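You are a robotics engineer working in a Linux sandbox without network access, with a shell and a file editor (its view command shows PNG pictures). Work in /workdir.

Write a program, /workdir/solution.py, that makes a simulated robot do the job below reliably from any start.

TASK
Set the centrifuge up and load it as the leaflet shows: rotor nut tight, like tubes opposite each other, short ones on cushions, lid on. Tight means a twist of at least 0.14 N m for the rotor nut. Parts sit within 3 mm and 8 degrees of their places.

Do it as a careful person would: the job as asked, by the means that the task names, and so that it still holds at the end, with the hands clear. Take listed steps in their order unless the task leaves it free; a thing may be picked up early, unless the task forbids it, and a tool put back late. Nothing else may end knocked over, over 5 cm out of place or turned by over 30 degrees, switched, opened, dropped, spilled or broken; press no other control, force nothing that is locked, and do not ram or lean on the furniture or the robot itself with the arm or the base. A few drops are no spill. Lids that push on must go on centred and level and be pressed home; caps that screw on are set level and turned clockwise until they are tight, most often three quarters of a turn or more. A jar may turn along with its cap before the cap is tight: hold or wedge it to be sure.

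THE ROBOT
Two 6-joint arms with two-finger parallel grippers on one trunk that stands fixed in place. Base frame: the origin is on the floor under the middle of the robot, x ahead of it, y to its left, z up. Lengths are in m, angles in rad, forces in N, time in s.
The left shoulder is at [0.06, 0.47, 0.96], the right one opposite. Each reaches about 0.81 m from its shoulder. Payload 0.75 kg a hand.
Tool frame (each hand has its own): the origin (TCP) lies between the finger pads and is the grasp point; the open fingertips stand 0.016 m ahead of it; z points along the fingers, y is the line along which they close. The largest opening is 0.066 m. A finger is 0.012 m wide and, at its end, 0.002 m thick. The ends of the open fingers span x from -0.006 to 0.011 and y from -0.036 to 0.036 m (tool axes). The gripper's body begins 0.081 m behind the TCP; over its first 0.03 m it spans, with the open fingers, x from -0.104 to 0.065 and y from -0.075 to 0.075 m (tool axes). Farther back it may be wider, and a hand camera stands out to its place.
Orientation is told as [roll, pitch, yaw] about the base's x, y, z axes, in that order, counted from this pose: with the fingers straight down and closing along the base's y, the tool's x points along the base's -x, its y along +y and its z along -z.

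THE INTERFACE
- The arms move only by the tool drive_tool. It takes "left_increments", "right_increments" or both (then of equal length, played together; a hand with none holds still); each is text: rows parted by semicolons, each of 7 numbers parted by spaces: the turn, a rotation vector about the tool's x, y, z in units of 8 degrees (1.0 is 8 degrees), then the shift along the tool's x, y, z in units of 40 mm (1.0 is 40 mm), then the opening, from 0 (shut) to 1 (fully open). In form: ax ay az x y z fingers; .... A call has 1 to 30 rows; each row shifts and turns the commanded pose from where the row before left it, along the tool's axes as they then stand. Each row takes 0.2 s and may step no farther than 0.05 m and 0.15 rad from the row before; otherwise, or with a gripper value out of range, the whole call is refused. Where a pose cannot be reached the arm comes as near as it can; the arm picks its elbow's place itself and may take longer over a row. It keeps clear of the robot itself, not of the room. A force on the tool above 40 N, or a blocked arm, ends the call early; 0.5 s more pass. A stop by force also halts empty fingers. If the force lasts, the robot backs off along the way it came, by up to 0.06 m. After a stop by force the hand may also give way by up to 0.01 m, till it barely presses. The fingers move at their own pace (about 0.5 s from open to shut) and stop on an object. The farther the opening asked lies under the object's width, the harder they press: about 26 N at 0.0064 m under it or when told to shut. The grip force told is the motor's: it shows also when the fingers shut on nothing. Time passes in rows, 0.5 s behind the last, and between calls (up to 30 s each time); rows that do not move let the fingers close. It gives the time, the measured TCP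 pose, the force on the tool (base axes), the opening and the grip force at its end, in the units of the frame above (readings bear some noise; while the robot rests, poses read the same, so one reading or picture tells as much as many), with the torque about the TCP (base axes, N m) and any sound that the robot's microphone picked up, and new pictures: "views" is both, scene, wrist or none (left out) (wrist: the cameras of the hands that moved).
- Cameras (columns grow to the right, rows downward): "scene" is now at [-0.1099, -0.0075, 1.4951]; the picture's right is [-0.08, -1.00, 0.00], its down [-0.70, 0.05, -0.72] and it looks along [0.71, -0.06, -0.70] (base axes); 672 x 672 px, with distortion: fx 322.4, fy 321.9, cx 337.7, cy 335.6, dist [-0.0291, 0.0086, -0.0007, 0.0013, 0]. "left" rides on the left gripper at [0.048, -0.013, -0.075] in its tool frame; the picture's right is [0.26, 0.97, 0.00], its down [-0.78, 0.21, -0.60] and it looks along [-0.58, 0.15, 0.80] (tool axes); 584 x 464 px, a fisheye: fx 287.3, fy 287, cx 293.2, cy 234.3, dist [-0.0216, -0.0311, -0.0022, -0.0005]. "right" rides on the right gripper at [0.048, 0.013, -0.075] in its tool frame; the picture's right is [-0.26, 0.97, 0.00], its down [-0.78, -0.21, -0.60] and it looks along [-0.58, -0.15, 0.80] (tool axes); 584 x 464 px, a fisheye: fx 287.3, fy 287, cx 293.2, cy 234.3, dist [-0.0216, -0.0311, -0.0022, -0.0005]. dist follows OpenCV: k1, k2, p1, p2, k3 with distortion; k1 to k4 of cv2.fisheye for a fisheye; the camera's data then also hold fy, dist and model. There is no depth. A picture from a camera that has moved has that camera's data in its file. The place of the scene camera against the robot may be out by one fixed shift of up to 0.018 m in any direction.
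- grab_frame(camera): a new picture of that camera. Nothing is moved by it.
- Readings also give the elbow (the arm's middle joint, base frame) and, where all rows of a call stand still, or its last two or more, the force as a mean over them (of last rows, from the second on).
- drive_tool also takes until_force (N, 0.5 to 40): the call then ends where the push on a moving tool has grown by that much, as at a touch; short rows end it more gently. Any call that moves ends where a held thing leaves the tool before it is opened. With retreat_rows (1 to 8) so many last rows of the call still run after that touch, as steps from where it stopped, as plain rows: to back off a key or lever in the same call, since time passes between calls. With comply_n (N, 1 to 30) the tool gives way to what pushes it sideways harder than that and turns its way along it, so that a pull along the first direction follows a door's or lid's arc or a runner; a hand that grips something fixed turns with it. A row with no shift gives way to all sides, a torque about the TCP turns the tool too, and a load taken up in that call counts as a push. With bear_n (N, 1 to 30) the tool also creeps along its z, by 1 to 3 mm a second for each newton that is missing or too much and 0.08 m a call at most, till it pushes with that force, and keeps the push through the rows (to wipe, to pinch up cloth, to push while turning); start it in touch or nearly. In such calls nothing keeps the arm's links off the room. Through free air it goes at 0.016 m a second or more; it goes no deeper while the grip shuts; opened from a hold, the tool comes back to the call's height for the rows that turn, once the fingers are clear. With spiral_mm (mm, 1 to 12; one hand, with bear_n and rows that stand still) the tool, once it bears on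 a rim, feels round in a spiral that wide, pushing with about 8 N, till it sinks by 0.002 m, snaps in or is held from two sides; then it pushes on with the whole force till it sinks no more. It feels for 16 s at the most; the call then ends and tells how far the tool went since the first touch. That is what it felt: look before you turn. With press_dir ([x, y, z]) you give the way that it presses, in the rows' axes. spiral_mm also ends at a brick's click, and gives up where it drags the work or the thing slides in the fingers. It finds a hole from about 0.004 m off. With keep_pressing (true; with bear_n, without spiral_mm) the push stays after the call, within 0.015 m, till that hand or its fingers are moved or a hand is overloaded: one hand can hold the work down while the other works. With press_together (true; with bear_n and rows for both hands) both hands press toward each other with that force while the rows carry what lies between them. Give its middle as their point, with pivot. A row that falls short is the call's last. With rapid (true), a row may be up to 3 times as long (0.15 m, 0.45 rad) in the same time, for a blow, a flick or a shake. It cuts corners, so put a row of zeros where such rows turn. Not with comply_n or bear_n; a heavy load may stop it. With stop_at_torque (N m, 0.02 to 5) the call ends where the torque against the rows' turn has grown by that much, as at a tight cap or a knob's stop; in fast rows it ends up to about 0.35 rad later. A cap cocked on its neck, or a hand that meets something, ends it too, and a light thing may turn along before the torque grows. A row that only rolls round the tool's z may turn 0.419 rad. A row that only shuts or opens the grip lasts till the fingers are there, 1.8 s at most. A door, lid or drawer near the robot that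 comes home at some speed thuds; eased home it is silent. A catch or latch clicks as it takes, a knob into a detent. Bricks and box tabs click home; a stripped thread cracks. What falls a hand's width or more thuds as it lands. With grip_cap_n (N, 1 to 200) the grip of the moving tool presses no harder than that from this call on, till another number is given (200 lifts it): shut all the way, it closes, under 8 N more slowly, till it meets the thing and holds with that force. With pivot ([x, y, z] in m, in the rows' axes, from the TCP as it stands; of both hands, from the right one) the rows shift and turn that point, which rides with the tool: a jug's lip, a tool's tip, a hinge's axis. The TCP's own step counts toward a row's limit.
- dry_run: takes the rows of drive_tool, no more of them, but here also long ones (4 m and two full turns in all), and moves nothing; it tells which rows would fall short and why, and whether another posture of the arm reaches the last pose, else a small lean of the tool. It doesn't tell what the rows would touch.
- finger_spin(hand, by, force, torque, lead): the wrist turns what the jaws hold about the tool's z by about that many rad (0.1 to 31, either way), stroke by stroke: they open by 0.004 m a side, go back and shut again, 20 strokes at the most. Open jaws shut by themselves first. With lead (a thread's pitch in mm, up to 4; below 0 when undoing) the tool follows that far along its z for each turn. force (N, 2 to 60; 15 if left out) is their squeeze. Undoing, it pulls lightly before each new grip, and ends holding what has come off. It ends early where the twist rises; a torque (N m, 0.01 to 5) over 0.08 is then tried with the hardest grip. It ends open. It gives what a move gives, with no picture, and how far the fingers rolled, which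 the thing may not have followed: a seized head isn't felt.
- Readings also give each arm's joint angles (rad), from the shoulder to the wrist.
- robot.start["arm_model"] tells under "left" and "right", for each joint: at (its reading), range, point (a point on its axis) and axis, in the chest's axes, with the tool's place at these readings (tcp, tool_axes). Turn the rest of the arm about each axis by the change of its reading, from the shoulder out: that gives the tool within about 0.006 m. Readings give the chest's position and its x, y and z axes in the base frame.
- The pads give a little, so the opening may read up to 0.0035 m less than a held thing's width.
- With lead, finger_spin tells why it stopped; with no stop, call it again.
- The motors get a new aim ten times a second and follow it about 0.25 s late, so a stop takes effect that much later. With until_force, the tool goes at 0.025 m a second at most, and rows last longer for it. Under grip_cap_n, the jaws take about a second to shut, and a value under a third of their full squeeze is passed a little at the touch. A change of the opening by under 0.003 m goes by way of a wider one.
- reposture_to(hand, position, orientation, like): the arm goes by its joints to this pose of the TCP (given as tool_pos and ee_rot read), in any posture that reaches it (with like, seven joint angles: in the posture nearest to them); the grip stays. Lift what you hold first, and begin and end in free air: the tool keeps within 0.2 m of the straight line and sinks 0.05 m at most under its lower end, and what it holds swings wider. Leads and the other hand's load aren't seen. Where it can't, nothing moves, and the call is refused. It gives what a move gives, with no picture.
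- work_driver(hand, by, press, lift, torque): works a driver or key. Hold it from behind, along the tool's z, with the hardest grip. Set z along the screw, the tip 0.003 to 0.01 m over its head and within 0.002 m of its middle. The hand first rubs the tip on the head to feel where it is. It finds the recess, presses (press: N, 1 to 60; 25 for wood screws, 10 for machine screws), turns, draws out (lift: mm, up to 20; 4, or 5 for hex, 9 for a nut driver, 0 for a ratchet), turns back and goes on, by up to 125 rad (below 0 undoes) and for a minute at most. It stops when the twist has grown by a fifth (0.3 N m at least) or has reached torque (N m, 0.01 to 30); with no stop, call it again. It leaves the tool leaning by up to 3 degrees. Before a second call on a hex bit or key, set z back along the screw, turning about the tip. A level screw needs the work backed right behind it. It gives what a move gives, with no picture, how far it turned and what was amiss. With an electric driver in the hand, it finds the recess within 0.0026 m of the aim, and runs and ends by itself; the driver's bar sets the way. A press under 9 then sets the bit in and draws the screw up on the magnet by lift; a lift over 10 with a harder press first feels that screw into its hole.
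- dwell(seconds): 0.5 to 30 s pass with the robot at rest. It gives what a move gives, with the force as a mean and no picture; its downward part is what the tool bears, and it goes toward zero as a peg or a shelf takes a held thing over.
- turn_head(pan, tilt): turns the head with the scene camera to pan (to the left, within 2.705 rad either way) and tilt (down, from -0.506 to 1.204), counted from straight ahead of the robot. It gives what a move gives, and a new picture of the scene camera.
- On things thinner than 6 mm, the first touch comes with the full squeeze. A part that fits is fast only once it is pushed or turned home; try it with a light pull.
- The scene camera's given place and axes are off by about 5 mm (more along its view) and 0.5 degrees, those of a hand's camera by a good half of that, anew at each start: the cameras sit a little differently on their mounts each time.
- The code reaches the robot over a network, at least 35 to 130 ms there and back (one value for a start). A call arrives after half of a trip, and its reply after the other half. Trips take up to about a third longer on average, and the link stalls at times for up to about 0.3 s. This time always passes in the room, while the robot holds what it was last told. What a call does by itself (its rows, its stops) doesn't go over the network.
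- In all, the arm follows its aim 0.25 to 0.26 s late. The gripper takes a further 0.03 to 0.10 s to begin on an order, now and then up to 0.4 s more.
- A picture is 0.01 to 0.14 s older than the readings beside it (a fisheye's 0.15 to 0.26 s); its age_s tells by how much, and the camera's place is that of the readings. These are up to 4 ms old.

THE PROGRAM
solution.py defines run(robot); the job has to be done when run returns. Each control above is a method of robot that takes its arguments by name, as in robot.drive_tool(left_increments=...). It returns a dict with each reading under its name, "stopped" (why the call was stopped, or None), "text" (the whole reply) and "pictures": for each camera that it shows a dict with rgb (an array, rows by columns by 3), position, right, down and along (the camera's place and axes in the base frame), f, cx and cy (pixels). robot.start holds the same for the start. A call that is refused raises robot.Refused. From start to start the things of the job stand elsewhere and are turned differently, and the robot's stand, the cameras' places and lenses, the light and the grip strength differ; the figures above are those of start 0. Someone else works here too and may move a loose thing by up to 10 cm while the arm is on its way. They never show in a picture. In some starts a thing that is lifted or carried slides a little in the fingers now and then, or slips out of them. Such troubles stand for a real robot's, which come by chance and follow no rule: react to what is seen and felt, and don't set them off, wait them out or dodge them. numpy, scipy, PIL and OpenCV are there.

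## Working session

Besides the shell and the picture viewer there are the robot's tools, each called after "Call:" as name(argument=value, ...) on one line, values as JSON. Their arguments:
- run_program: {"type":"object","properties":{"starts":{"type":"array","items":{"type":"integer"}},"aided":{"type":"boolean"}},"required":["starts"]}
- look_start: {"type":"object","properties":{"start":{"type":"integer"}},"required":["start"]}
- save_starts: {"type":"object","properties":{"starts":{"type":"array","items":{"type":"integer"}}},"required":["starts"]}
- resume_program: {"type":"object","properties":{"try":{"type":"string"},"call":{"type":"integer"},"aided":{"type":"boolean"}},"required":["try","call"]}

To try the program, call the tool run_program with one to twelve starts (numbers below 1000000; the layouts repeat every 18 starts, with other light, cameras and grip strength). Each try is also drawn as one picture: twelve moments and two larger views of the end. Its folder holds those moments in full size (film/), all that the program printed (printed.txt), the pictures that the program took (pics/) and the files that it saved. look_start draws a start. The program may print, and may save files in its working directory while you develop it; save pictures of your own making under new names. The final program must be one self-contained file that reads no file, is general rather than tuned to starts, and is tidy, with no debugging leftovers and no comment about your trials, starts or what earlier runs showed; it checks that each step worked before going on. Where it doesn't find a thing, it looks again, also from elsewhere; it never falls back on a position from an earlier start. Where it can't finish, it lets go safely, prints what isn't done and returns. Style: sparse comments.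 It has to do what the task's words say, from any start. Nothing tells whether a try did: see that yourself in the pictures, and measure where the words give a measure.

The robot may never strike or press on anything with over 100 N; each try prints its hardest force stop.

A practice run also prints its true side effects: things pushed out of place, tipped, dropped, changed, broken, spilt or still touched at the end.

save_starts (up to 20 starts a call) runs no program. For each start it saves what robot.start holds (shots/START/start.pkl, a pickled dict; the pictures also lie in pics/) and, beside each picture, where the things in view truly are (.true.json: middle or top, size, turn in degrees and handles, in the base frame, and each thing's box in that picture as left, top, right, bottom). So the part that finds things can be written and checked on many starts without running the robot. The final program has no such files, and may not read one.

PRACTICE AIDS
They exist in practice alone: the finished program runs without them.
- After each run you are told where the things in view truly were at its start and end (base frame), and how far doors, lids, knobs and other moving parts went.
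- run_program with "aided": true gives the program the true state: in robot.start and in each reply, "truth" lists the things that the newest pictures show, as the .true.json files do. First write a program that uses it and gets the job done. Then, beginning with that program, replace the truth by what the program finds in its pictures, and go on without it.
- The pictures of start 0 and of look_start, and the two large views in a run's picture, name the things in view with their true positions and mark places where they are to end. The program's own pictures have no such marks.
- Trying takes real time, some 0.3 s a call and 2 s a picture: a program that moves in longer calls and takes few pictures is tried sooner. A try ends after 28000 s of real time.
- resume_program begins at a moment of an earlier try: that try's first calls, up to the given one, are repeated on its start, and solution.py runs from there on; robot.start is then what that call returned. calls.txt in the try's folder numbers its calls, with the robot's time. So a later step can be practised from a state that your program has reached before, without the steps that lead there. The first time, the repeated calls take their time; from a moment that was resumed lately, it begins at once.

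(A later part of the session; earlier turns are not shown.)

```bash
mkdir -p /workdir/dev && cd /workdir/dev && cat > lib0.py <<'E'
import numpy as np, cv2, pickle, time
from scipy.spatial.transform import Rotation as Rot
DOWN = np.diag([-1.0, 1.0, -1.0])
def rpy(r): return Rot.from_euler('xyz', r).as_matrix() @ DOWN
def unit(v): v=np.asarray(v,float); return v/np.linalg.norm(v)
class Arm:
    def __init__(s, robot, side):
        s.robot, s.side = robot, side
        s.take(robot.start); s.cp, s.cR, s.g = s.p.copy(), s.R.copy(), 1.0
    def take(s, r):
        s.r = r; s.p = np.array(r[s.side+'_tool_pos']); s.R = rpy(r[s.side+'_ee_rot'])
        s.F = np.array(r[s.side+'_ft_force']); s.w = r[s.side+'_opening']
    def rows(s, p, R, g, step=0.04, turn=0.13, n=None):
        rv = Rot.from_matrix(s.cR.T @ R).as_rotvec()
        n = n or max(1, int(np.ceil(max(np.linalg.norm(p-s.cp)/step, np.linalg.norm(rv)/turn))))
        out=[]; Rk=s.cR.copy(); d=(p-s.cp)/n; dR=Rot.from_rotvec(rv/n).as_matrix()
        for k in range(n):
            out.append([*(rv/n/np.radians(8)), *(Rk.T@d/0.04), g]); Rk=Rk@dR
        return out
    def go(s, p=None, R=None, g=None, step=0.04, turn=0.13, hold=0, n=None, **kw):
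        p = s.cp if p is None else np.array(p,float); R = s.cR if R is None else R; g = s.g if g is None else g
        rows = s.rows(p,R,g,step,turn,n) + [[0]*6+[g]]*hold
        for i in range(0,len(rows),30):
            t='; '.join(' '.join('%.5f'%v for v in r) for r in rows[i:i+30])
            r = s.robot.drive_tool(**{s.side+'_increments':t}, **kw); s.take(r)
            if r['stopped']: print('STOP', r['stopped']); break
        s.cp, s.cR, s.g = p.copy(), R.copy(), g
        return r
    def rep(s,tag=''):
        print(tag, s.side, 'cmd',s.cp.round(4),'err mm',((s.p-s.cp)*1000).round(1),'rot',np.degrees(Rot.from_matrix(s.R@s.cR.T).as_rotvec()).round(2),'F',s.F,'w',s.w,'t',s.r['clock'])
E
cat > e1.py <<'E'
def run(robot):
    L,R=Arm(robot,'left'),Arm(robot,'right')
    log=[]
    def shot(a,tag):
        r=robot.grab_frame(camera=a.side); print(tag, list(r.keys())); log.append((tag,r,a.r)); a.rep(tag)
    r=R.go([0.35,-0.6,1.05],rpy([0,0,0]),hold=2); print(r['text']); R.rep()
    r=R.go([0.55,-0.15,1.0],rpy([0,-0.5,0]),hold=2); shot(R,'leaf1')
    r=R.go([0.66,-0.10,0.95],rpy([0,-0.55,0]),hold=2); shot(R,'leaf2')
    r=R.go([0.68,-0.17,0.93],rpy([0,-0.55,0]),hold=2); shot(R,'leaf3')
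    r=R.go([0.68,-0.02,0.93],rpy([0,-0.55,0]),hold=2); shot(R,'leaf4')
    r=R.go([0.43,-0.136,0.95],rpy([0,0.2,0]),hold=2); shot(R,'cent1')
    r=R.go([0.44,-0.136,0.87],rpy([0,0,0]),hold=2); shot(R,'cent2')
    r=R.go([0.42,-0.4,0.93],rpy([0,0,0]),hold=2); shot(R,'lid')
    r=R.go([0.55,-0.4,0.87],rpy([0,0,0]),hold=2); shot(R,'tubes')
    r=R.go([0.35,-0.5,1.0],rpy([0,0,0]),hold=2)
    r=L.go([0.44,0.185,0.90],rpy([0,0.2,0]),hold=2); shot(L,'rotor')
    r=L.go([0.44,0.185,0.82],rpy([0,0,0]),hold=2); shot(L,'rotor2')
    r=L.go([0.435,0.08,0.85],rpy([0,0,0]),hold=2); shot(L,'sleeve')
    r=L.go([0.645,0.057,0.85],rpy([0,0,0]),hold=2); shot(L,'ring')
    r=L.go([0.645,0.057,0.78],rpy([0,0,0]),hold=2); shot(L,'ring2')
    r=L.go([0.645,0.057,0.9],rpy([0,0,0]),hold=2)
    r=L.go([0.43,0.35,0.9],rpy([0,0,0]),hold=2); shot(L,'nut')
    r=L.go([0.43,0.35,0.8],rpy([0,0,0]),hold=2); shot(L,'nut2')
    r=L.go([0.43,0.35,0.95],rpy([0,0,0]),hold=2)
    print(r['truth'] if 'truth' in r else None)
    pickle.dump(log,open('log.pkl','wb'))
E
cat lib0.py e1.py > ../solution.py
```

```text
(no output)
```

Call:
run_program(starts=[1], aided=true)

```text
start 1: the program ran to its end; ended at 41 s after 34 calls; force stops 0; side effects: none; picture: runs/003_start1/film.png
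truly, at the start (base frame, m): centrifuge middle [0.425, -0.136, 0.794], turned -87.0 degrees; damper ring middle [0.645, 0.057, 0.745], turned 80.0 degrees; rotor middle [0.44, 0.185, 0.767], turned -90.0 degrees; tube sleeve middle [0.666, 0.324, 0.773], turned -13.0 degrees; yellow-capped tube middle [0.563, -0.355, 0.785], turned -90.0 degrees; tube sleeve middle [0.536, 0.338, 0.773], turned 75.0 degrees; purple-capped tube middle [0.563, -0.475, 0.785], turned -90.0 degrees; tube sleeve middle [0.675, 0.136, 0.773], turned 10.0 degrees; tube cushion middle [0.266, 0.247, 0.75], turned 43.0 degrees; short green-capped tube middle [0.624, -0.498, 0.771], turned -33.0 degrees; tube sleeve middle [0.666, 0.189, 0.773], turned 98.0 degrees; yellow-capped tube middle [0.563, -0.435, 0.785], turned -90.0 degrees; tube sleeve middle [0.435, 0.08, 0.777], turned 95.0 degrees; purple-capped tube middle [0.563, -0.395, 0.785], turned -90.0 degrees; tube sleeve middle [0.617, -0.035, 0.773], turned -37.0 degrees; tube cushion middle [0.291, 0.057, 0.754], turned 24.0 degrees
truly, at the end (base frame, m): centrifuge middle [0.425, -0.136, 0.794], turned -87.0 degrees; damper ring middle [0.645, 0.057, 0.745], turned 80.0 degrees; rotor middle [0.44, 0.185, 0.767], turned -90.0 degrees; tube sleeve middle [0.666, 0.324, 0.773], turned -13.0 degrees; yellow-capped tube middle [0.563, -0.355, 0.785], turned -90.0 degrees; tube sleeve middle [0.536, 0.338, 0.773], turned 75.0 degrees; purple-capped tube middle [0.563, -0.475, 0.785], turned -90.0 degrees; tube sleeve middle [0.675, 0.136, 0.773], turned 10.0 degrees; tube cushion middle [0.266, 0.247, 0.75], turned 43.0 degrees; short green-capped tube middle [0.624, -0.498, 0.771], turned -33.0 degrees; tube sleeve middle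 [0.666, 0.189, 0.773], turned 98.0 degrees; yellow-capped tube middle [0.563, -0.435, 0.785], turned -90.0 degrees; tube sleeve middle [0.435, 0.08, 0.777], turned 95.0 degrees; purple-capped tube middle [0.563, -0.395, 0.785], turned -90.0 degrees; tube sleeve middle [0.617, -0.035, 0.773], turned -37.0 degrees; tube cushion middle [0.291, 0.057, 0.754], turned 24.0 degrees
 37.6
nut2 ['stopped', 'text', 'taken', 'truth', 'pictures']
nut2 left cmd [0.43 0.35 0.8 ] err mm [-132.4   18.   -38.6] rot [ 0.51 -0.92 -0.4 ] F [ 1.2 -0.9  2.1] w 0.0658 t 39.3
[{'name': 'centrifuge', 'centre': [0.425, -0.136, 0.794], 'size': [0.24, 0.29, 0.108], 'yaw': -87.0, 'tilt': 0, 'foot_top_z': [0.74, 0.848]}, {'name': 'damper ring', 'centre': [0.645, 0.057, 0.745], 'size': [0.036, 0.036, 0.01], 'yaw': 80.0, 'tilt': 0, 'foot_top_z': [0.74, 0.75]}, {'name': 'rotor', 'centre': [0.44, 0.185, 0.767], 'size': [0.152, 0.171, 0.046], 'yaw': -90.0, 'tilt': 0, 'foot_top_z': [0.744, 0.79]}, {'name': 'tube sleeve', 'centre': [0.666, 0.324, 0.773], 'size': [0.024, 0.022, 0.066], 'yaw': -13.0, 'tilt': 0, 'foot_top_z': [0.74, 0.806]}, {'name': 'yellow-capped tube', 'centre': [0.563, -0.355, 0.785], 'size': [0.016, 0.016, 0.083], 'yaw': -90.0, 'tilt': 0, 'foot_top_z': [0.744, 0.827]}, {'name': 'tube sleeve', 'centre': [0.536, 0.338, 0.773], 'size': [0.024, 0.022, 0.066], 'yaw': 75.0, 'tilt': 0, 'foot_top_z': [0.74, 0.806]}, {'name': 'purple-capped tube', 'centre': [0.563, -0.475, 0.785], 'size': [0.016, 0.016, 0.083], 'yaw': -90.0, 'tilt': 0, 'foot_top_z': [0.744, 0.827]}, {'name': 'tube sleeve', 'centre': [0.675, 0.136, 0.773], 'size': [0.024, 0.022, 0.066], 'yaw': 10.0, 'tilt': 0, 'foot_top_z': [0.74, 0.806]}, {'name': 'tube cushion', 'centre': [0.266, 0.247, 0.75], 'size': [0.013, 0.013, 0.02], 'yaw':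 43.0, 'tilt': 0, 'foot_top_z': [0.74, 0.76]}, {'name': 'short green-capped tube', 'centre': [0.624, -0.498, 0.771], 'size': [0.016, 0.016, 0.063], 'yaw': -33.0, 'tilt': 0, 'foot_top_z': [0.74, 0.803]}, {'name': 'tube sleeve', 'centre': [0.666, 0.189, 0.773], 'size': [0.024, 0.022, 0.066], 'yaw': 98.0, 'tilt': 0, 'foot_top_z': [0.74, 0.806]}, {'name': 'yellow-capped tube', 'centre': [0.563, -0.435, 0.785], 'size': [0.016, 0.016, 0.083], 'yaw': -90.0, 'tilt': 0, 'foot_top_z': [0.744, 0.827]}, {'name': 'tube sleeve', 'centre': [0.435, 0.08, 0.777], 'size': [0.024, 0.022, 0.066], 'yaw': 95.0, 'tilt': 0, 'foot_top_z': [0.744, 0.81]}, {'name': 'purple-capped tube', 'centre': [0.563, -0.395, 0.785], 'size': [0.016, 0.016, 0.083], 'yaw': -90.0, 'tilt': 0, 'foot_top_z': [0.744, 0.827]}, {'name': 'tube sleeve', 'centre': [0.617, -0.035, 0.773], 'size': [0.024, 0.022, 0.066], 'yaw': -37.0, 'tilt': 0, 'foot_top_z': [0.74, 0.806]}, {'name': 'tube cushion', 'centre': [0.291, 0.057, 0.754], 'size': [0.013, 0.013, 0.02], 'yaw': 24.0, 'tilt': 0, 'foot_top_z': [0.744, 0.764]}]
```

```bash
cd /workdir/runs/003_start1; ls . pics; cut -c1-220 printed.txt | grep -v "^\w* \['stopped" | head -70; cut -c1-200 calls.txt | head -8
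```

```text
.:
calls.txt
film
film.png
log.pkl
pics
printed.txt
solution.py

pics:
000_left.json
000_left.png
000_right.json
000_right.png
000_scene.json
000_scene.png
004_right.json
004_right.png
006_right.json
006_right.png
008_right.json
008_right.png
010_right.json
010_right.png
013_right.json
013_right.png
015_right.json
015_right.png
017_right.json
017_right.png
020_right.json
020_right.png
024_left.json
024_left.png
026_left.json
026_left.png
028_left.json
028_left.png
030_left.json
030_left.png
033_left.json
033_left.png
037_left.json
037_left.png
039_left.json
039_left.png
clock: 2.6
left_tool_pos: [0.3743, 0.6529, 1.0364]
left_ee_rot: [-0.019, 0.031, 0.002]
left_ft_force: [0.8, 0.2, 1.0]
left_mean force: [1.17, 0.6, 0.67]
left_wrist_torque: [0.0, 0.05, 0.02]
left_opening: 0.0658
left_gripper_force: 0.0
left_joint angles: [-0.527, 0.042, 0.0, 1.6, 0.0, 1.538, -0.525]
left_elbow: [0.1223, 0.5034, 1.2585]
right_tool_pos: [0.3476, -0.5986, 1.0488]
right_ee_rot: [0.009, 0.0, -0.004]
right_ft_force: [-2.5, 2.9, -1.8]
right_mean force: [-2.83, 1.55, -1.48]
right_wrist_torque: [-0.03, 0.05, 0.0]
right_opening: 0.066
right_gripper_force: 0.0
right_joint angles: [-0.424, -0.143, 0.0, 1.77, 0.007, 1.518, -0.424]
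right_elbow: [0.0758, -0.4769, 1.2628]
right joints allow a turn about the tool's z of: [3.491, -2.618]
chest position: [0.0001, 0.0, 0.9601]
chest axes: [[1.0, 0.0, 0.0], [0.0, 1.0, 0.0], [0.0, 0.0, 1.0]]
head pan, tilt: [-0.052, 0.911]
 right cmd [ 0.35 -0.6   1.05] err mm [-2.4  1.4 -1.2] rot [ 0.52 -0.   -0.23] F [-2.5  2.9 -1.8] w 0.066 t 2.6
leaf1 right cmd [ 0.55 -0.15  1.  ] err mm [-1.5 -1.6  1.6] rot [0.1  0.06 0.28] F [-4.2 -3.6 -1. ] w 0.066 t 6.3
leaf2 right cmd [ 0.66 -0.1   0.95] err mm [-42.6 -17.2  20.9] rot [-0.1   1.09  0.11] F [-3.5 -2.6 -0.5] w 0.066 t 8.0
leaf3 right cmd [ 0.68 -0.17  0.93] err mm [-42.2 -18.2  -6. ] rot [-1.16  3.2  -0.14] F [8.6 6.6 0. ] w 0.066 t 9.7
leaf4 right cmd [ 0.68 -0.02  0.93] err mm [ -41.7 -114.4   17.6] rot [ 0.15  1.32 -0.08] F [-2.8 -2.4 -0.1] w 0.066 t 10.9
cent1 right cmd [ 0.43  -0.136  0.95 ] err mm [ -40.7 -112.2   12.2] rot [-0.39  1.78  0.2 ] F [4.4 3.5 0.1] w 0.066 t 13.6
cent2 right cmd [ 0.44  -0.136  0.87 ] err mm [ -43.7 -115.    16.8] rot [-0.4   1.83 -0.11] F [ 3.2  1.7 -1.4] w 0.066 t 15.4
lid right cmd [ 0.42 -0.4   0.93] err mm [ -44.3 -111.5   10.7] rot [ 0.92  2.29 -0.13] F [ 0.9  0.6 -2.2] w 0.066 t 18.1
tubes right cmd [ 0.55 -0.4   0.87] err mm [ -46.2 -113.3   20.1] rot [ 0.69  0.8  -0.12] F [-4.4  0.2 -0.3] w 0.066 t 20.0
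rotor left cmd [0.44  0.185 0.9  ] err mm [ 1.   6.  -3.5] rot [ 0.96 -0.23 -0.02] F [-5.8  4.5  0.4] w 0.0658 t 26.3
rotor2 left cmd [0.44  0.185 0.82 ] err mm [4.  4.3 1.9] rot [ 0.57 -0.52 -0.11] F [ 1.  -0.4  1.4] w 0.0658 t 28.0
sleeve left cmd [0.435 0.08  0.85 ] err mm [ 0.8  5.6 -5.5] rot [ 1.2  -0.12 -0.23] F [-5.2  5.7 -1. ] w 0.0658 t 29.8
ring left cmd [0.645 0.057 0.85 ] err mm [-137.2   17.6   -6.6] rot [ 1.2  -0.17 -0.11] F [-2.9  1.4 -0.1] w 0.0658 t 31.2
ring2 left cmd [0.645 0.057 0.78 ] err mm [-135.2   19.6   -7. ] rot [ 1.32 -0.   -0.17] F [ 1.7 -2.2  1. ] w 0.0658 t 32.8
nut left cmd [0.43 0.35 0.9 ] err mm [-137.5   18.9  -45.7] rot [ 1.09  0.74 -0.01] F [ 3.8 -3.  -0.8] w 0.0658 t 37.6
nut2 left cmd [0.43 0.35 0.8 ] err mm [-132.4   18.   -38.6] rot [ 0.51 -0.92 -0.4 ] F [ 1.2 -0.9  2.1] w 0.0658 t 39.3
[{'name': 'centrifuge', 'centre': [0.425, -0.136, 0.794], 'size': [0.24, 0.29, 0.108], 'yaw': -87.0, 'tilt': 0, 'foot_top_z': [0.74, 0.848]}, {'name': 'damper ring', 'centre': [0.645, 0.057, 0.745], 'size': [0.036, 0.036
1 2.6 s drive_tool
2 6.3 s drive_tool
3 6.4 s grab_frame
4 8.0 s drive_tool
5 8.2 s grab_frame
6 9.7 s drive_tool
7 9.8 s grab_frame
8 10.9 s drive_tool
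```

```bash
cd /workdir; cat > dev/mont.py <<'E'
import sys,cv2,numpy as np
# mont.py out cols scale [rot] files...
out,cols,sc=sys.argv[1],int(sys.argv[2]),float(sys.argv[3]); fs=sys.argv[4:]
rot=fs[0]=='rot'
if rot: fs=fs[1:]
ims=[]
for f in fs:
    im=cv2.imread(f)
    if rot: im=im[::-1,::-1].copy()
    im=cv2.resize(im,None,fx=sc,fy=sc,interpolation=cv2.INTER_CUBIC if sc>1 else cv2.INTER_AREA)
    cv2.putText(im,f.split('/')[-1][:-4],(5,18),0,0.55,(0,255,255),1); ims.append(im)
H=max(i.shape[0] for i in ims);W=max(i.shape[1] for i in ims)
ims=[cv2.copyMakeBorder(i,0,H-i.shape[0],0,W-i.shape[1],0) for i in ims]
while len(ims)%cols: ims.append(np.zeros_like(ims[0]))
cv2.imwrite(out,np.vstack([np.hstack(ims[i:i+cols]) for i in range(0,len(ims),cols)]))
E
P=runs/003_start1/pics; python3 dev/mont.py v/a.png 2 1.6 rot $P/006_right.png $P/008_right.png $P/013_right.png $P/015_right.png;  python3 dev/mont.py v/b.png 2 1.6 rot $P/024_left.png $P/026_left.png $P/028_left.png $P/039_left.png
```

```text
(no output)
```

View /workdir/v/a.png

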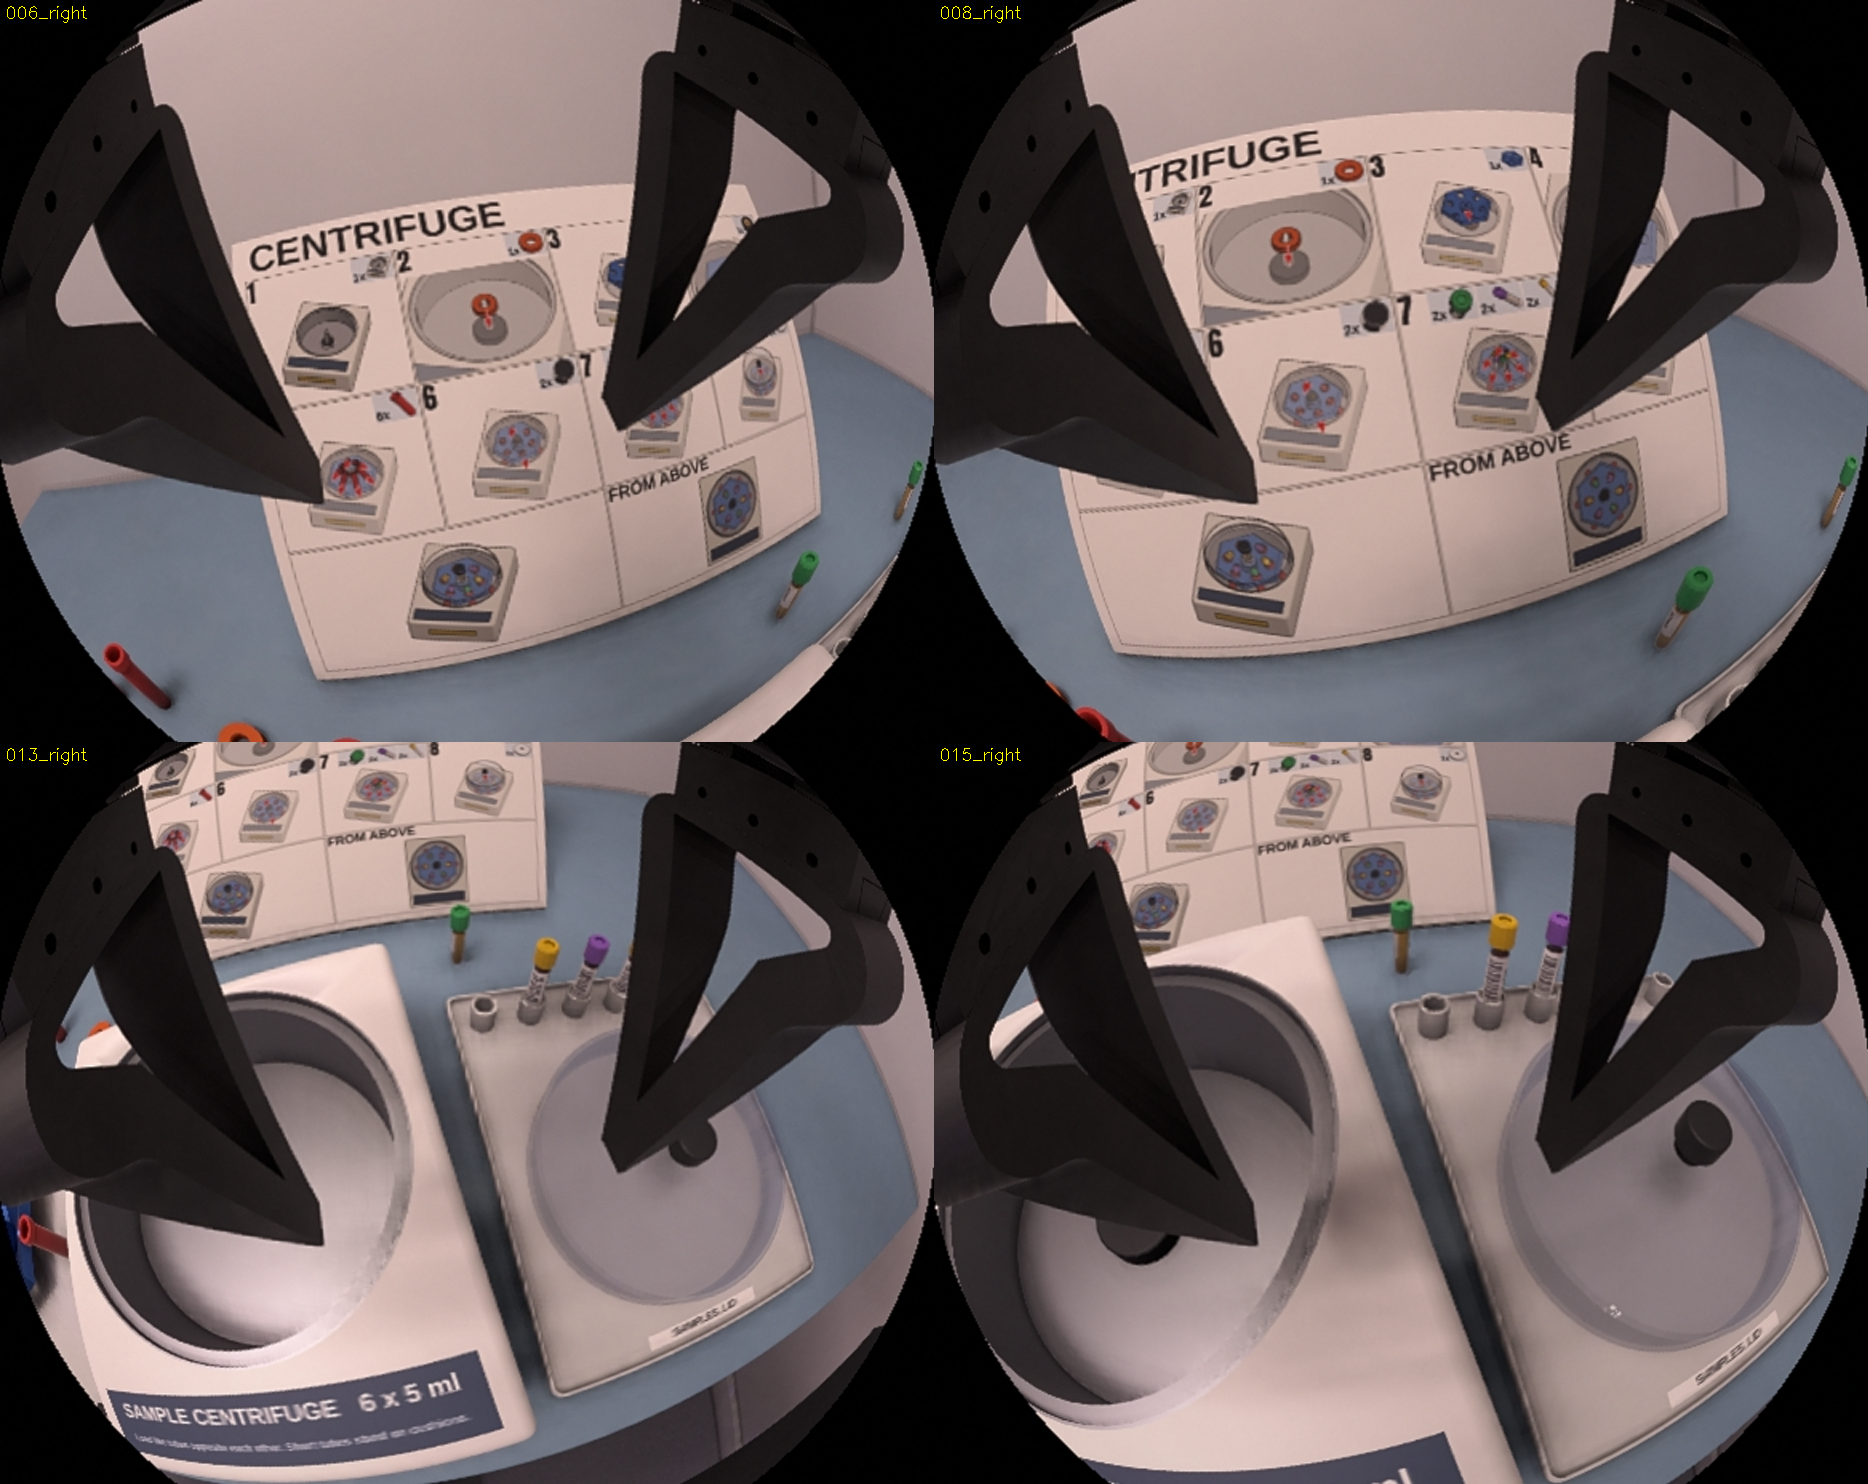

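View /workdir/v/b.png

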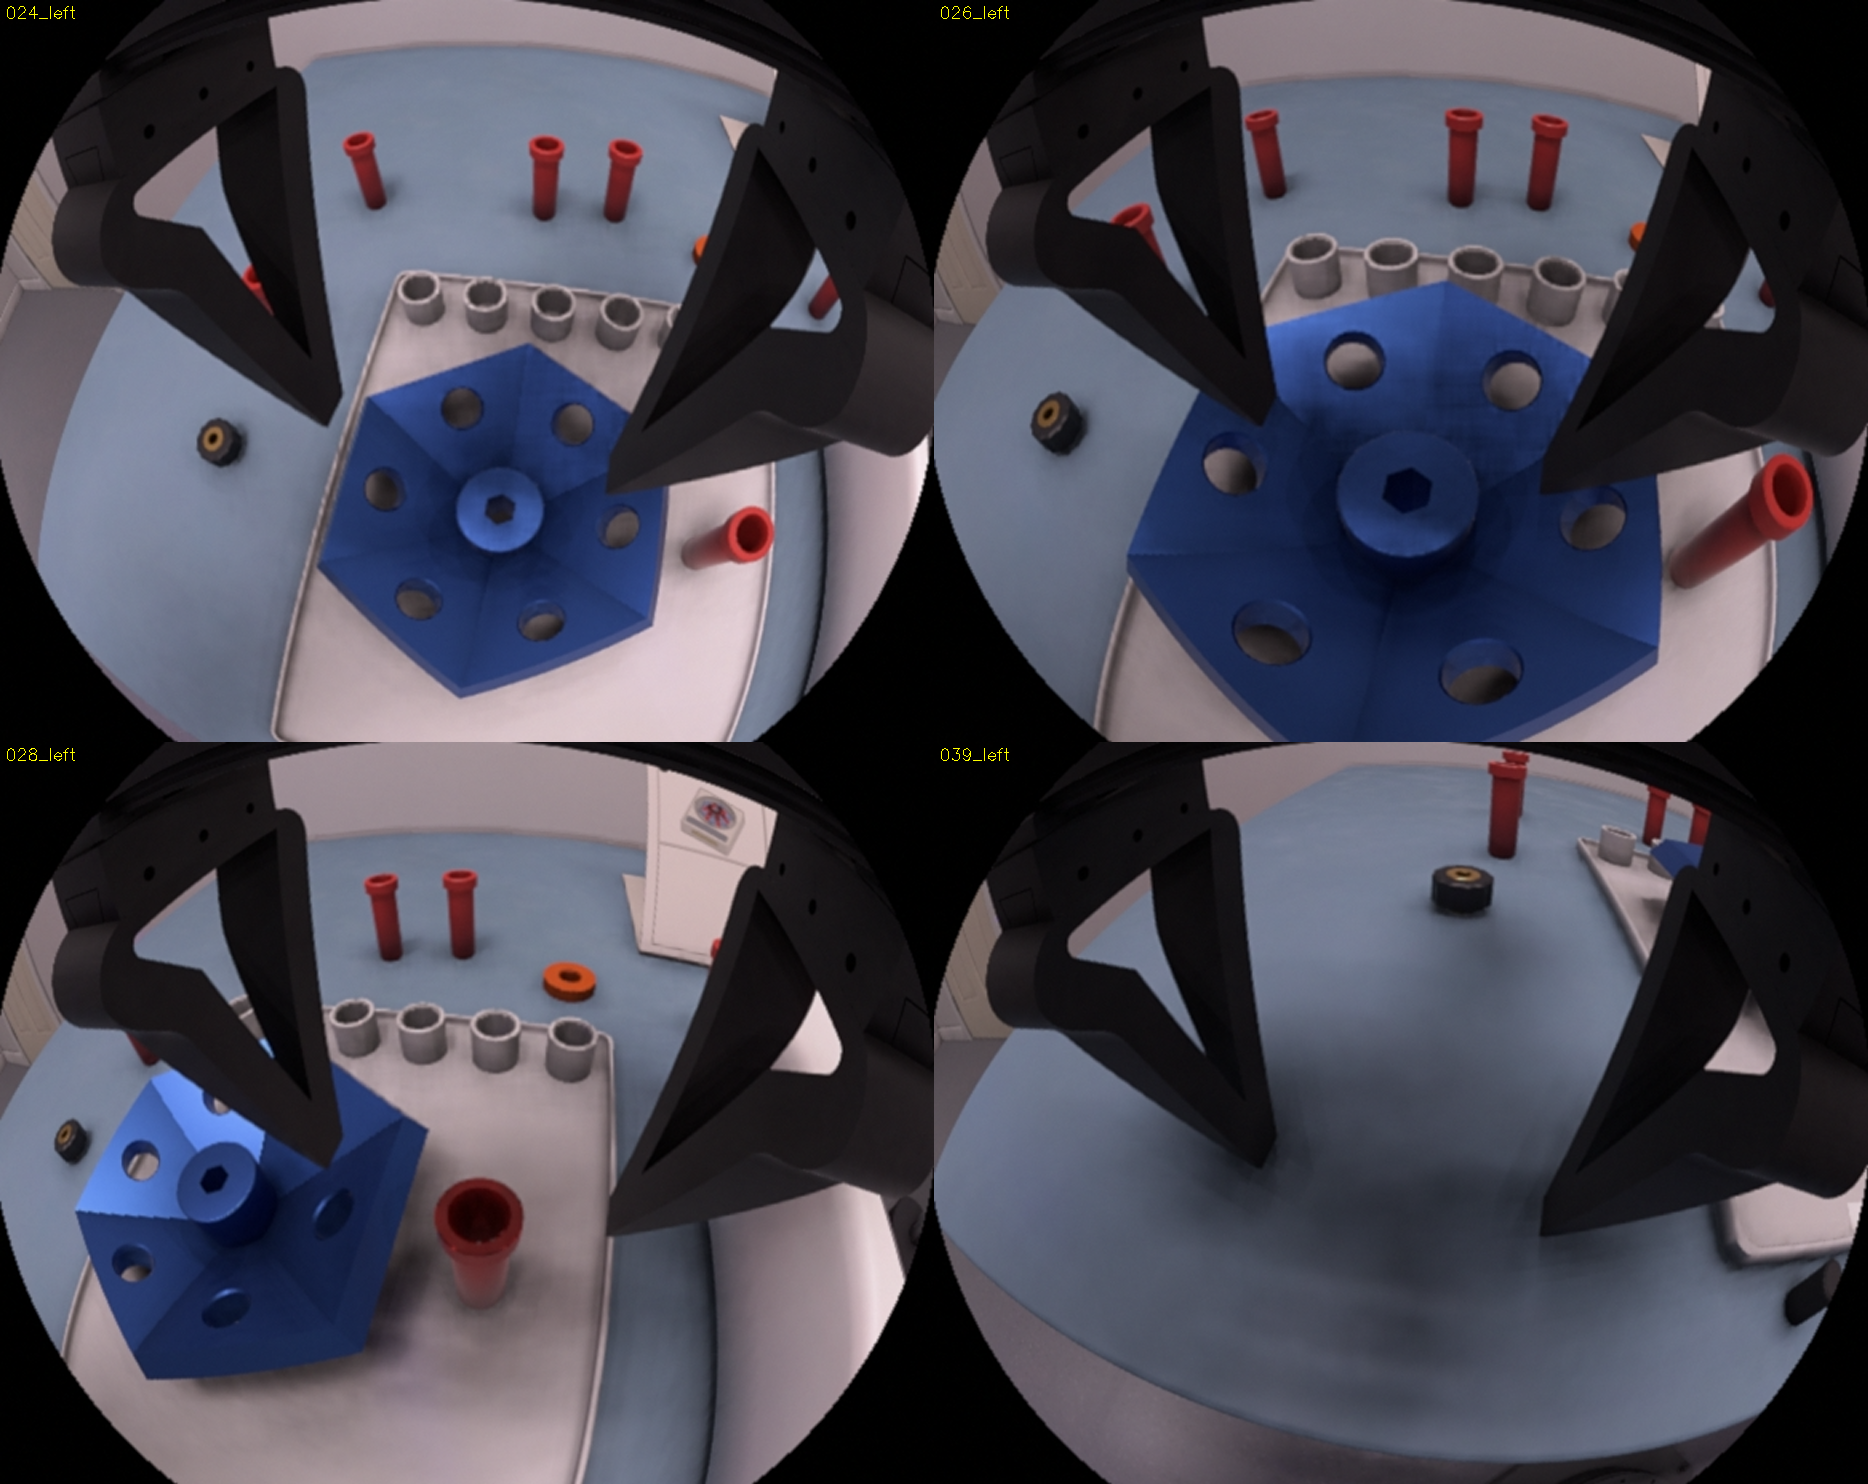

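```bash
cd /workdir/dev && cat > kin0.py <<'E'
def rx(a): c,s=np.cos(a),np.sin(a); return np.array([[1,0,0],[0,c,-s],[0,s,c]])
def ry(a): c,s=np.cos(a),np.sin(a); return np.array([[c,0,s],[0,1,0],[-s,0,c]])
def rz(a): c,s=np.cos(a),np.sin(a); return np.array([[c,-s,0],[s,c,0],[0,0,1]])
SH={'left':np.array([0.06,0.47,0.96]),'right':np.array([0.06,-0.47,0.96])}
SG={'left':-1,'right':1}
def fk(side,q):
    m=SG[side]; q=[q[0],q[1],q[3],q[4],q[5],q[6]] if len(q)==7 else q
    R=rz(m*q[0])@ry(q[1]); p=SH[side]+R@[0.05955,0,0.3]
    R=R@ry(q[2]); p=p+R@[0,0,0.3]
    R=R@rz(m*q[3])@ry(q[4])@rz(m*q[5])
    return p+R@[0,0,0.1997],R
def reach(side,p,R): return np.linalg.norm(p-0.1997*R[:,2]-SH[side])
def aim(az,tilt,roll=0.0): return rz(az)@ry(-tilt)@DOWN@rz(roll)
def lookat(side,target,dist,R):
    cam=np.array([0.048,0.013*SG[side],-0.075]); d=unit([-0.58,-0.15*SG[side],0.8])
    return np.array(target)-R@(cam+dist*d)
E
cat lib0.py kin0.py > /tmp/k.py; cat >> /tmp/k.py <<'E'
log=pickle.load(open('/workdir/runs/003_start1/log.pkl','rb'))
for tag,g,r in log[::2]:
    for side in('left','right'):
        p,R=fk(side,r[side+'_joint angles'])
        print(tag,side,((p-r[side+'_tool_pos'])*1000).round(1),np.degrees(Rot.from_matrix(R@rpy(r[side+'_ee_rot']).T).as_rotvec()).round(2),round(reach(side,p,R),4), r[side+'_joint angles'])
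print(log[0][1]['text'],log[0][1]['taken'])
E
python3 /tmp/k.py
cat > e2.py <<'E'
def run(robot):
    L,R=Arm(robot,'left'),Arm(robot,'right')
    log=[]
    def shot(a,tag,cam=None):
        r=robot.grab_frame(camera=cam or a.side); log.append((tag,r,a.r,L.r,R.r)); a.rep(tag)
    def go(a,p,Rm,tag=None):
        p=np.array(p,float)
        if reach(a.side,p,Rm)>0.595: print('skip',tag,reach(a.side,p,Rm)); return
        a.go(p,Rm,hold=2)
        if tag: shot(a,tag)
    go(R,[0.4,-0.2,1.0],aim(0.6,0))
    for k in range(3): R.go(n=1); R.rep('still')
    for d in ([1,0,0],[-1,0,0],[0,0,-1],[0,0,1],[0,1,0]):
        for k in range(5): R.go(R.cp+0.001*np.array(d),n=1); print(d,((R.p-[0.4,-0.2,1.0])*1000).round(1),((R.p-R.cp)*1000).round(1),R.F,R.r['clock'])
    S=np.array([0.45,-0.136,0.80])
    i=0
    for az,tilt,roll,dist in [(0.7,0,0,0.25),(0.7,0.2,0,0.2),(0.7,-0.3,0,0.2),(0.0,0,0,0.16),(1.5,0,0,0.16),(0.7,0,0,0.13),(0.7,0.3,0,0.16),(0.7,-0.3,0,0.12),(-0.8,0,0,0.18),(2.3,0,0,0.18)]:
        Rm=aim(az,tilt,roll); p=lookat('right',S,dist,Rm); p[2]=max(p[2],0.88); go(R,p,Rm,'cent%d'%i); i+=1
    go(R,[0.4,-0.2,0.95],aim(0.7,0))
    go(R,[0.43,-0.145,0.87],aim(0.7,0)); go(R,[0.425,-0.158,0.825],aim(0.7,0),'spindle');  go(R,[0.43,-0.145,0.9],aim(0.7,0))
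    go(R,[0.35,-0.4,0.95],aim(0.2,0),'lid0')
    go(R,[0.36,-0.42,0.84],aim(0.2,0.2),'lid1')
    go(R,[0.50,-0.42,0.86],aim(0.0,0.1),'tubes0')
    go(R,[0.53,-0.41,0.82],aim(0.0,0.3),'tubes1')
    go(R,[0.50,-0.42,0.9],aim(0.0,0.1))
    go(R,[0.35,-0.1,1.05],aim(1.57,0.9))
    go(L,[0.35,0.14,1.02],aim(0,0)); shot(L,'hand0','right'); shot(L,'hand0s','scene')
    go(L,[0.35,0.14,1.02],aim(-1.57,0)); shot(L,'hand1','right'); shot(L,'hand1s','scene')
    go(R,[0.3,-0.5,1.05],aim(0,0))
    i=0
    for az,tilt,roll,dist in [(-0.9,0.7,0,0.25),(-0.6,0.8,0,0.2)]:
        Rm=aim(az,tilt,roll); p=lookat('left',S,dist,Rm); p[2]=max(p[2],0.92); go(L,p,Rm,'Lcent%d'%i); i+=1
    S=np.array([0.44,0.185,0.78]); i=0
    for az,tilt,roll,dist in [(-0.6,0,0,0.22),(-0.6,-0.4,0,0.18),(-0.6,0.4,0,0.2),(0.5,0,0,0.16),(-1.5,0,0,0.16),(0,0.7,0,0.2)]:
        Rm=aim(az,tilt,roll); p=lookat('left',S,dist,Rm); p[2]=max(p[2],0.86); go(L,p,Rm,'rot%d'%i); i+=1
    go(L,[0.35,0.3,0.9],aim(0,0.3))
    go(L,[0.40,0.355,0.79],aim(0,0),'nut')
    go(L,[0.40,0.355,0.9],aim(0,0))
    pickle.dump(log,open('log.pkl','wb'))
E
cat lib0.py kin0.py e2.py > ../solution.py
```

```text
leaf1 left [ 0.2 -0.  -0.5] [-0.01  0.13 -0.02] 0.4622 [-0.527, 0.042, 0.0, 1.602, 0.0, 1.536, -0.525]
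leaf1 right [ 0.4 -0.4  0.8] [ 0.01 -0.12  0.07] 0.5498 [0.679, 0.539, 0.0, 1.063, -0.332, 1.155, 0.749]
leaf3 left [ 0.1 -0.1  0.4] [ 0.04  0.03 -0.13] 0.4622 [-0.527, 0.04, 0.0, 1.602, 0.0, 1.536, -0.527]
leaf3 right [-0.4  0.2 -0. ] [-0.01  0.1   0.11] 0.5783 [0.534, 0.831, 0.0, 0.801, -0.291, 1.103, 0.607]
cent1 left [-0.   0.   0.5] [ 0.04  0.03 -0.13] 0.4622 [-0.527, 0.04, 0.0, 1.602, 0.0, 1.536, -0.527]
cent1 right [-0.5  0.4  0.8] [0.07 0.03 0.13] 0.4788 [0.538, 0.298, 0.0, 1.515, 0.112, 1.532, 0.517]
lid left [-0.4 -0.2 -0.1] [-0.02  0.13 -0.13] 0.4618 [-0.527, 0.04, 0.0, 1.604, 0.0, 1.536, -0.527]
lid right [-0.2 -0.1 -0.2] [ 0.05  0.03 -0.02] 0.3731 [-0.138, -0.024, 0.0, 2.011, 0.012, 1.197, -0.14]
rotor left [-0.1 -0.1  0. ] [-0.04 -0.02 -0.04] 0.5229 [0.592, 0.595, 0.0, 1.255, 0.096, 1.464, 0.574]
rotor right [ 0.5 -0.1  0.2] [-0.03 -0.12  0.05] 0.3916 [-0.527, -0.197, 0.0, 1.932, 0.009, 1.436, -0.527]
sleeve left [-0.2 -0.  -0. ] [ 0.04  0.02 -0.05] 0.5468 [0.803, 0.78, 0.0, 1.086, -0.017, 1.29, 0.803]
sleeve right [ 0.2  0.3 -0.5] [0.09 0.08 0.05] 0.3911 [-0.527, -0.197, 0.0, 1.934, 0.009, 1.438, -0.527]
ring2 left [-0.2  0.1  0. ] [-0.01  0.1   0.02] 0.6007 [0.724, 1.225, 0.0, 0.456, -0.016, 1.477, 0.723]
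ring2 right [0.3 0.1 0.2] [ 0.03 -0.02  0.05] 0.3911 [-0.527, -0.199, 0.0, 1.934, 0.009, 1.438, -0.527]
nut2 left [-0.3 -0.2 -0.1] [-0.02  0.15 -0.01] 0.2566 [0.417, 0.258, 0.0, 2.463, -0.033, 0.412, 0.44]
nut2 right [-0.2  0.8 -0.1] [0.09 0.08 0.05] 0.3907 [-0.527, -0.201, 0.0, 1.936, 0.009, 1.44, -0.527]
taken 
```

Call:
run_program(starts=[1])

```text
start 1: the program ran to its end; ended at 116 s after 91 calls; force stops 0; side effects: none; picture: runs/004_start1/film.png
truly, at the start (base frame, m): centrifuge middle [0.425, -0.136, 0.794], turned -87.0 degrees; damper ring middle [0.645, 0.057, 0.745], turned 80.0 degrees; rotor middle [0.44, 0.185, 0.767], turned -90.0 degrees; tube sleeve middle [0.666, 0.324, 0.773], turned -13.0 degrees; yellow-capped tube middle [0.563, -0.355, 0.785], turned -90.0 degrees; tube sleeve middle [0.536, 0.338, 0.773], turned 75.0 degrees; purple-capped tube middle [0.563, -0.475, 0.785], turned -90.0 degrees; tube sleeve middle [0.675, 0.136, 0.773], turned 10.0 degrees; tube cushion middle [0.266, 0.247, 0.75], turned 43.0 degrees; short green-capped tube middle [0.624, -0.498, 0.771], turned -33.0 degrees; tube sleeve middle [0.666, 0.189, 0.773], turned 98.0 degrees; yellow-capped tube middle [0.563, -0.435, 0.785], turned -90.0 degrees; tube sleeve middle [0.435, 0.08, 0.777], turned 95.0 degrees; purple-capped tube middle [0.563, -0.395, 0.785], turned -90.0 degrees; tube sleeve middle [0.617, -0.035, 0.773], turned -37.0 degrees; tube cushion middle [0.291, 0.057, 0.754], turned 24.0 degrees
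truly, at the end (base frame, m): centrifuge middle [0.425, -0.136, 0.794], turned -87.0 degrees; damper ring middle [0.645, 0.057, 0.745], turned 80.0 degrees; rotor middle [0.44, 0.185, 0.767], turned -90.0 degrees; tube sleeve middle [0.666, 0.324, 0.773], turned -13.0 degrees; yellow-capped tube middle [0.563, -0.355, 0.785], turned -90.0 degrees; tube sleeve middle [0.536, 0.338, 0.773], turned 75.0 degrees; purple-capped tube middle [0.563, -0.475, 0.785], turned -90.0 degrees; tube sleeve middle [0.675, 0.136, 0.773], turned 10.0 degrees; tube cushion middle [0.266, 0.247, 0.75], turned 43.0 degrees; short green-capped tube middle [0.624, -0.498, 0.771], turned -33.0 degrees; tube sleeve middle [0.666, 0.189, 0.773], turned 98.0 degrees; yellow-capped tube middle [0.563, -0.435, 0.785], turned -90.0 degrees; tube sleeve middle [0.435, 0.08, 0.777], turned 95.0 degrees; purple-capped tube middle [0.563, -0.395, 0.785], turned -90.0 degrees; tube sleeve middle [0.617, -0.035, 0.773], turned -37.0 degrees; tube cushion middle [0.291, 0.057, 0.754], turned 24.0 degrees
7 right cmd [ 0.4357 -0.1415  0.88  ] err mm [0.1 0.4 1.4] rot [ 0.05 -0.48 -0.15] F [-5.9 -4.2 -0.5] w 0.066 t 43.6
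cent8 right cmd [ 0.4207 -0.0857  0.88  ] err mm [  0.3  -2.6 -16.9] rot [-1.4   1.28 -0.06] F [ 5.8  4.3 -1.2] w 0.066 t 47.2
cent9 right cmd [ 0.4772 -0.1874  0.88  ] err mm [ -1.2  -0.1 -14.9] rot [-1.01  1.48 -0.17] F [ 4.8  3.1 -0.5] w 0.066 t 53.2
spindle right cmd [ 0.425 -0.158  0.825] err mm [2.7 0.5 6.2] rot [ 0.33 -0.39  0.  ] F [1.5 0.5 2.2] w 0.066 t 60.0
lid0 right cmd [ 0.35 -0.4   0.95] err mm [ 1.9  2.9 -4. ] rot [0.18 0.56 0.34] F [ 3.5  1.2 -0.3] w 0.066 t 64.0
lid1 right cmd [ 0.36 -0.42  0.84] err mm [2.8 3.4 5.1] rot [ 0.55 -0.77 -0.09] F [0.9 0.8 2.1] w 0.066 t 65.8
tubes0 right cmd [ 0.5  -0.42  0.86] err mm [-0.4  2.7  0.7] rot [ 0.51 -0.29  0.17] F [-4.1 -0.9 -0.8] w 0.066 t 67.8
tubes1 right cmd [ 0.53 -0.41  0.82] err mm [2.4 0.1 4.8] rot [ 0.66 -0.4  -0.08] F [ 1.  -0.6  1.2] w 0.066 t 69.4
hand0 left cmd [0.35 0.14 1.02] err mm [-1.   2.3 -5. ] rot [ 0.92 -0.12 -0.11] F [-3.4  4.3 -3.2] w 0.0658 t 78.6
hand0s left cmd [0.35 0.14 1.02] err mm [-1.   2.3 -5. ] rot [ 0.92 -0.12 -0.11] F [-3.4  4.3 -3.2] w 0.0658 t 78.6
hand1 left cmd [0.35 0.14 1.02] err mm [-1.1  1.9 -4.6] rot [ 0.97 -0.11  0.29] F [-2.2  2.7 -2.2] w 0.0658 t 82.6
hand1s left cmd [0.35 0.14 1.02] err mm [-1.1  1.9 -4.6] rot [ 0.97 -0.11  0.29] F [-2.2  2.7 -2.2] w 0.0658 t 82.6
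Lcent0 left cmd [ 0.3345 -0.0299  0.92  ] err mm [ 2.9  2.6 -3.4] rot [ 1.08 -0.55  0.12] F [ 1.  -0.2  1.7] w 0.0658 t 89.4
Lcent1 left cmd [ 0.3509 -0.0888  0.92  ] err mm [ 1.4  6.1 -9.9] rot [ 1.41 -0.43 -0.11] F [-3.   6.5 -0.2] w 0.0658 t 91.2
rot0 left cmd [0.3629 0.2135 0.8811] err mm [  0.4   2.1 -12.5] rot [ 1.77  0.25 -0.24] F [ 3.6 -3.7 -1.4] w 0.0658 t 94.0
rot1 left cmd [0.4114 0.1876 0.8656] err mm [-1.1  3.6 -3.3] rot [ 0.97 -0.17  0.08] F [-5.   5.2 -0.1] w 0.0658 t 96.0
rot2 left cmd [0.3513 0.2251 0.86  ] err mm [ 0.2  4.1 -9.7] rot [1.89 0.78 0.05] F [ 3.7 -3.5 -2. ] w 0.0658 t 98.6
rot3 left cmd [0.4059 0.1538 0.86  ] err mm [-1.9  4.5 -3.1] rot [ 1.09 -0.32 -0.22] F [-4.7  3.9 -0.9] w 0.0658 t 101.6
rot4 left cmd [0.4258 0.229  0.86  ] err mm [ -1.7   3.3 -13.8] rot [1.76 1.05 0.24] F [ 3.8 -3.  -1.2] w 0.0658 t 105.9
rot5 left cmd [0.3331 0.168  0.86  ] err mm [ 0.4  6.8 -3.3] rot [ 1.05 -0.41  0.2 ] F [-0.2  4.1  1.7] w 0.0658 t 109.8
nut left cmd [0.4   0.355 0.79 ] err mm [-2.4  3.3  1. ] rot [ 0.75 -0.4   0.12] F [-4.7  1.8  1.6] w 0.0658 t 113.6
```

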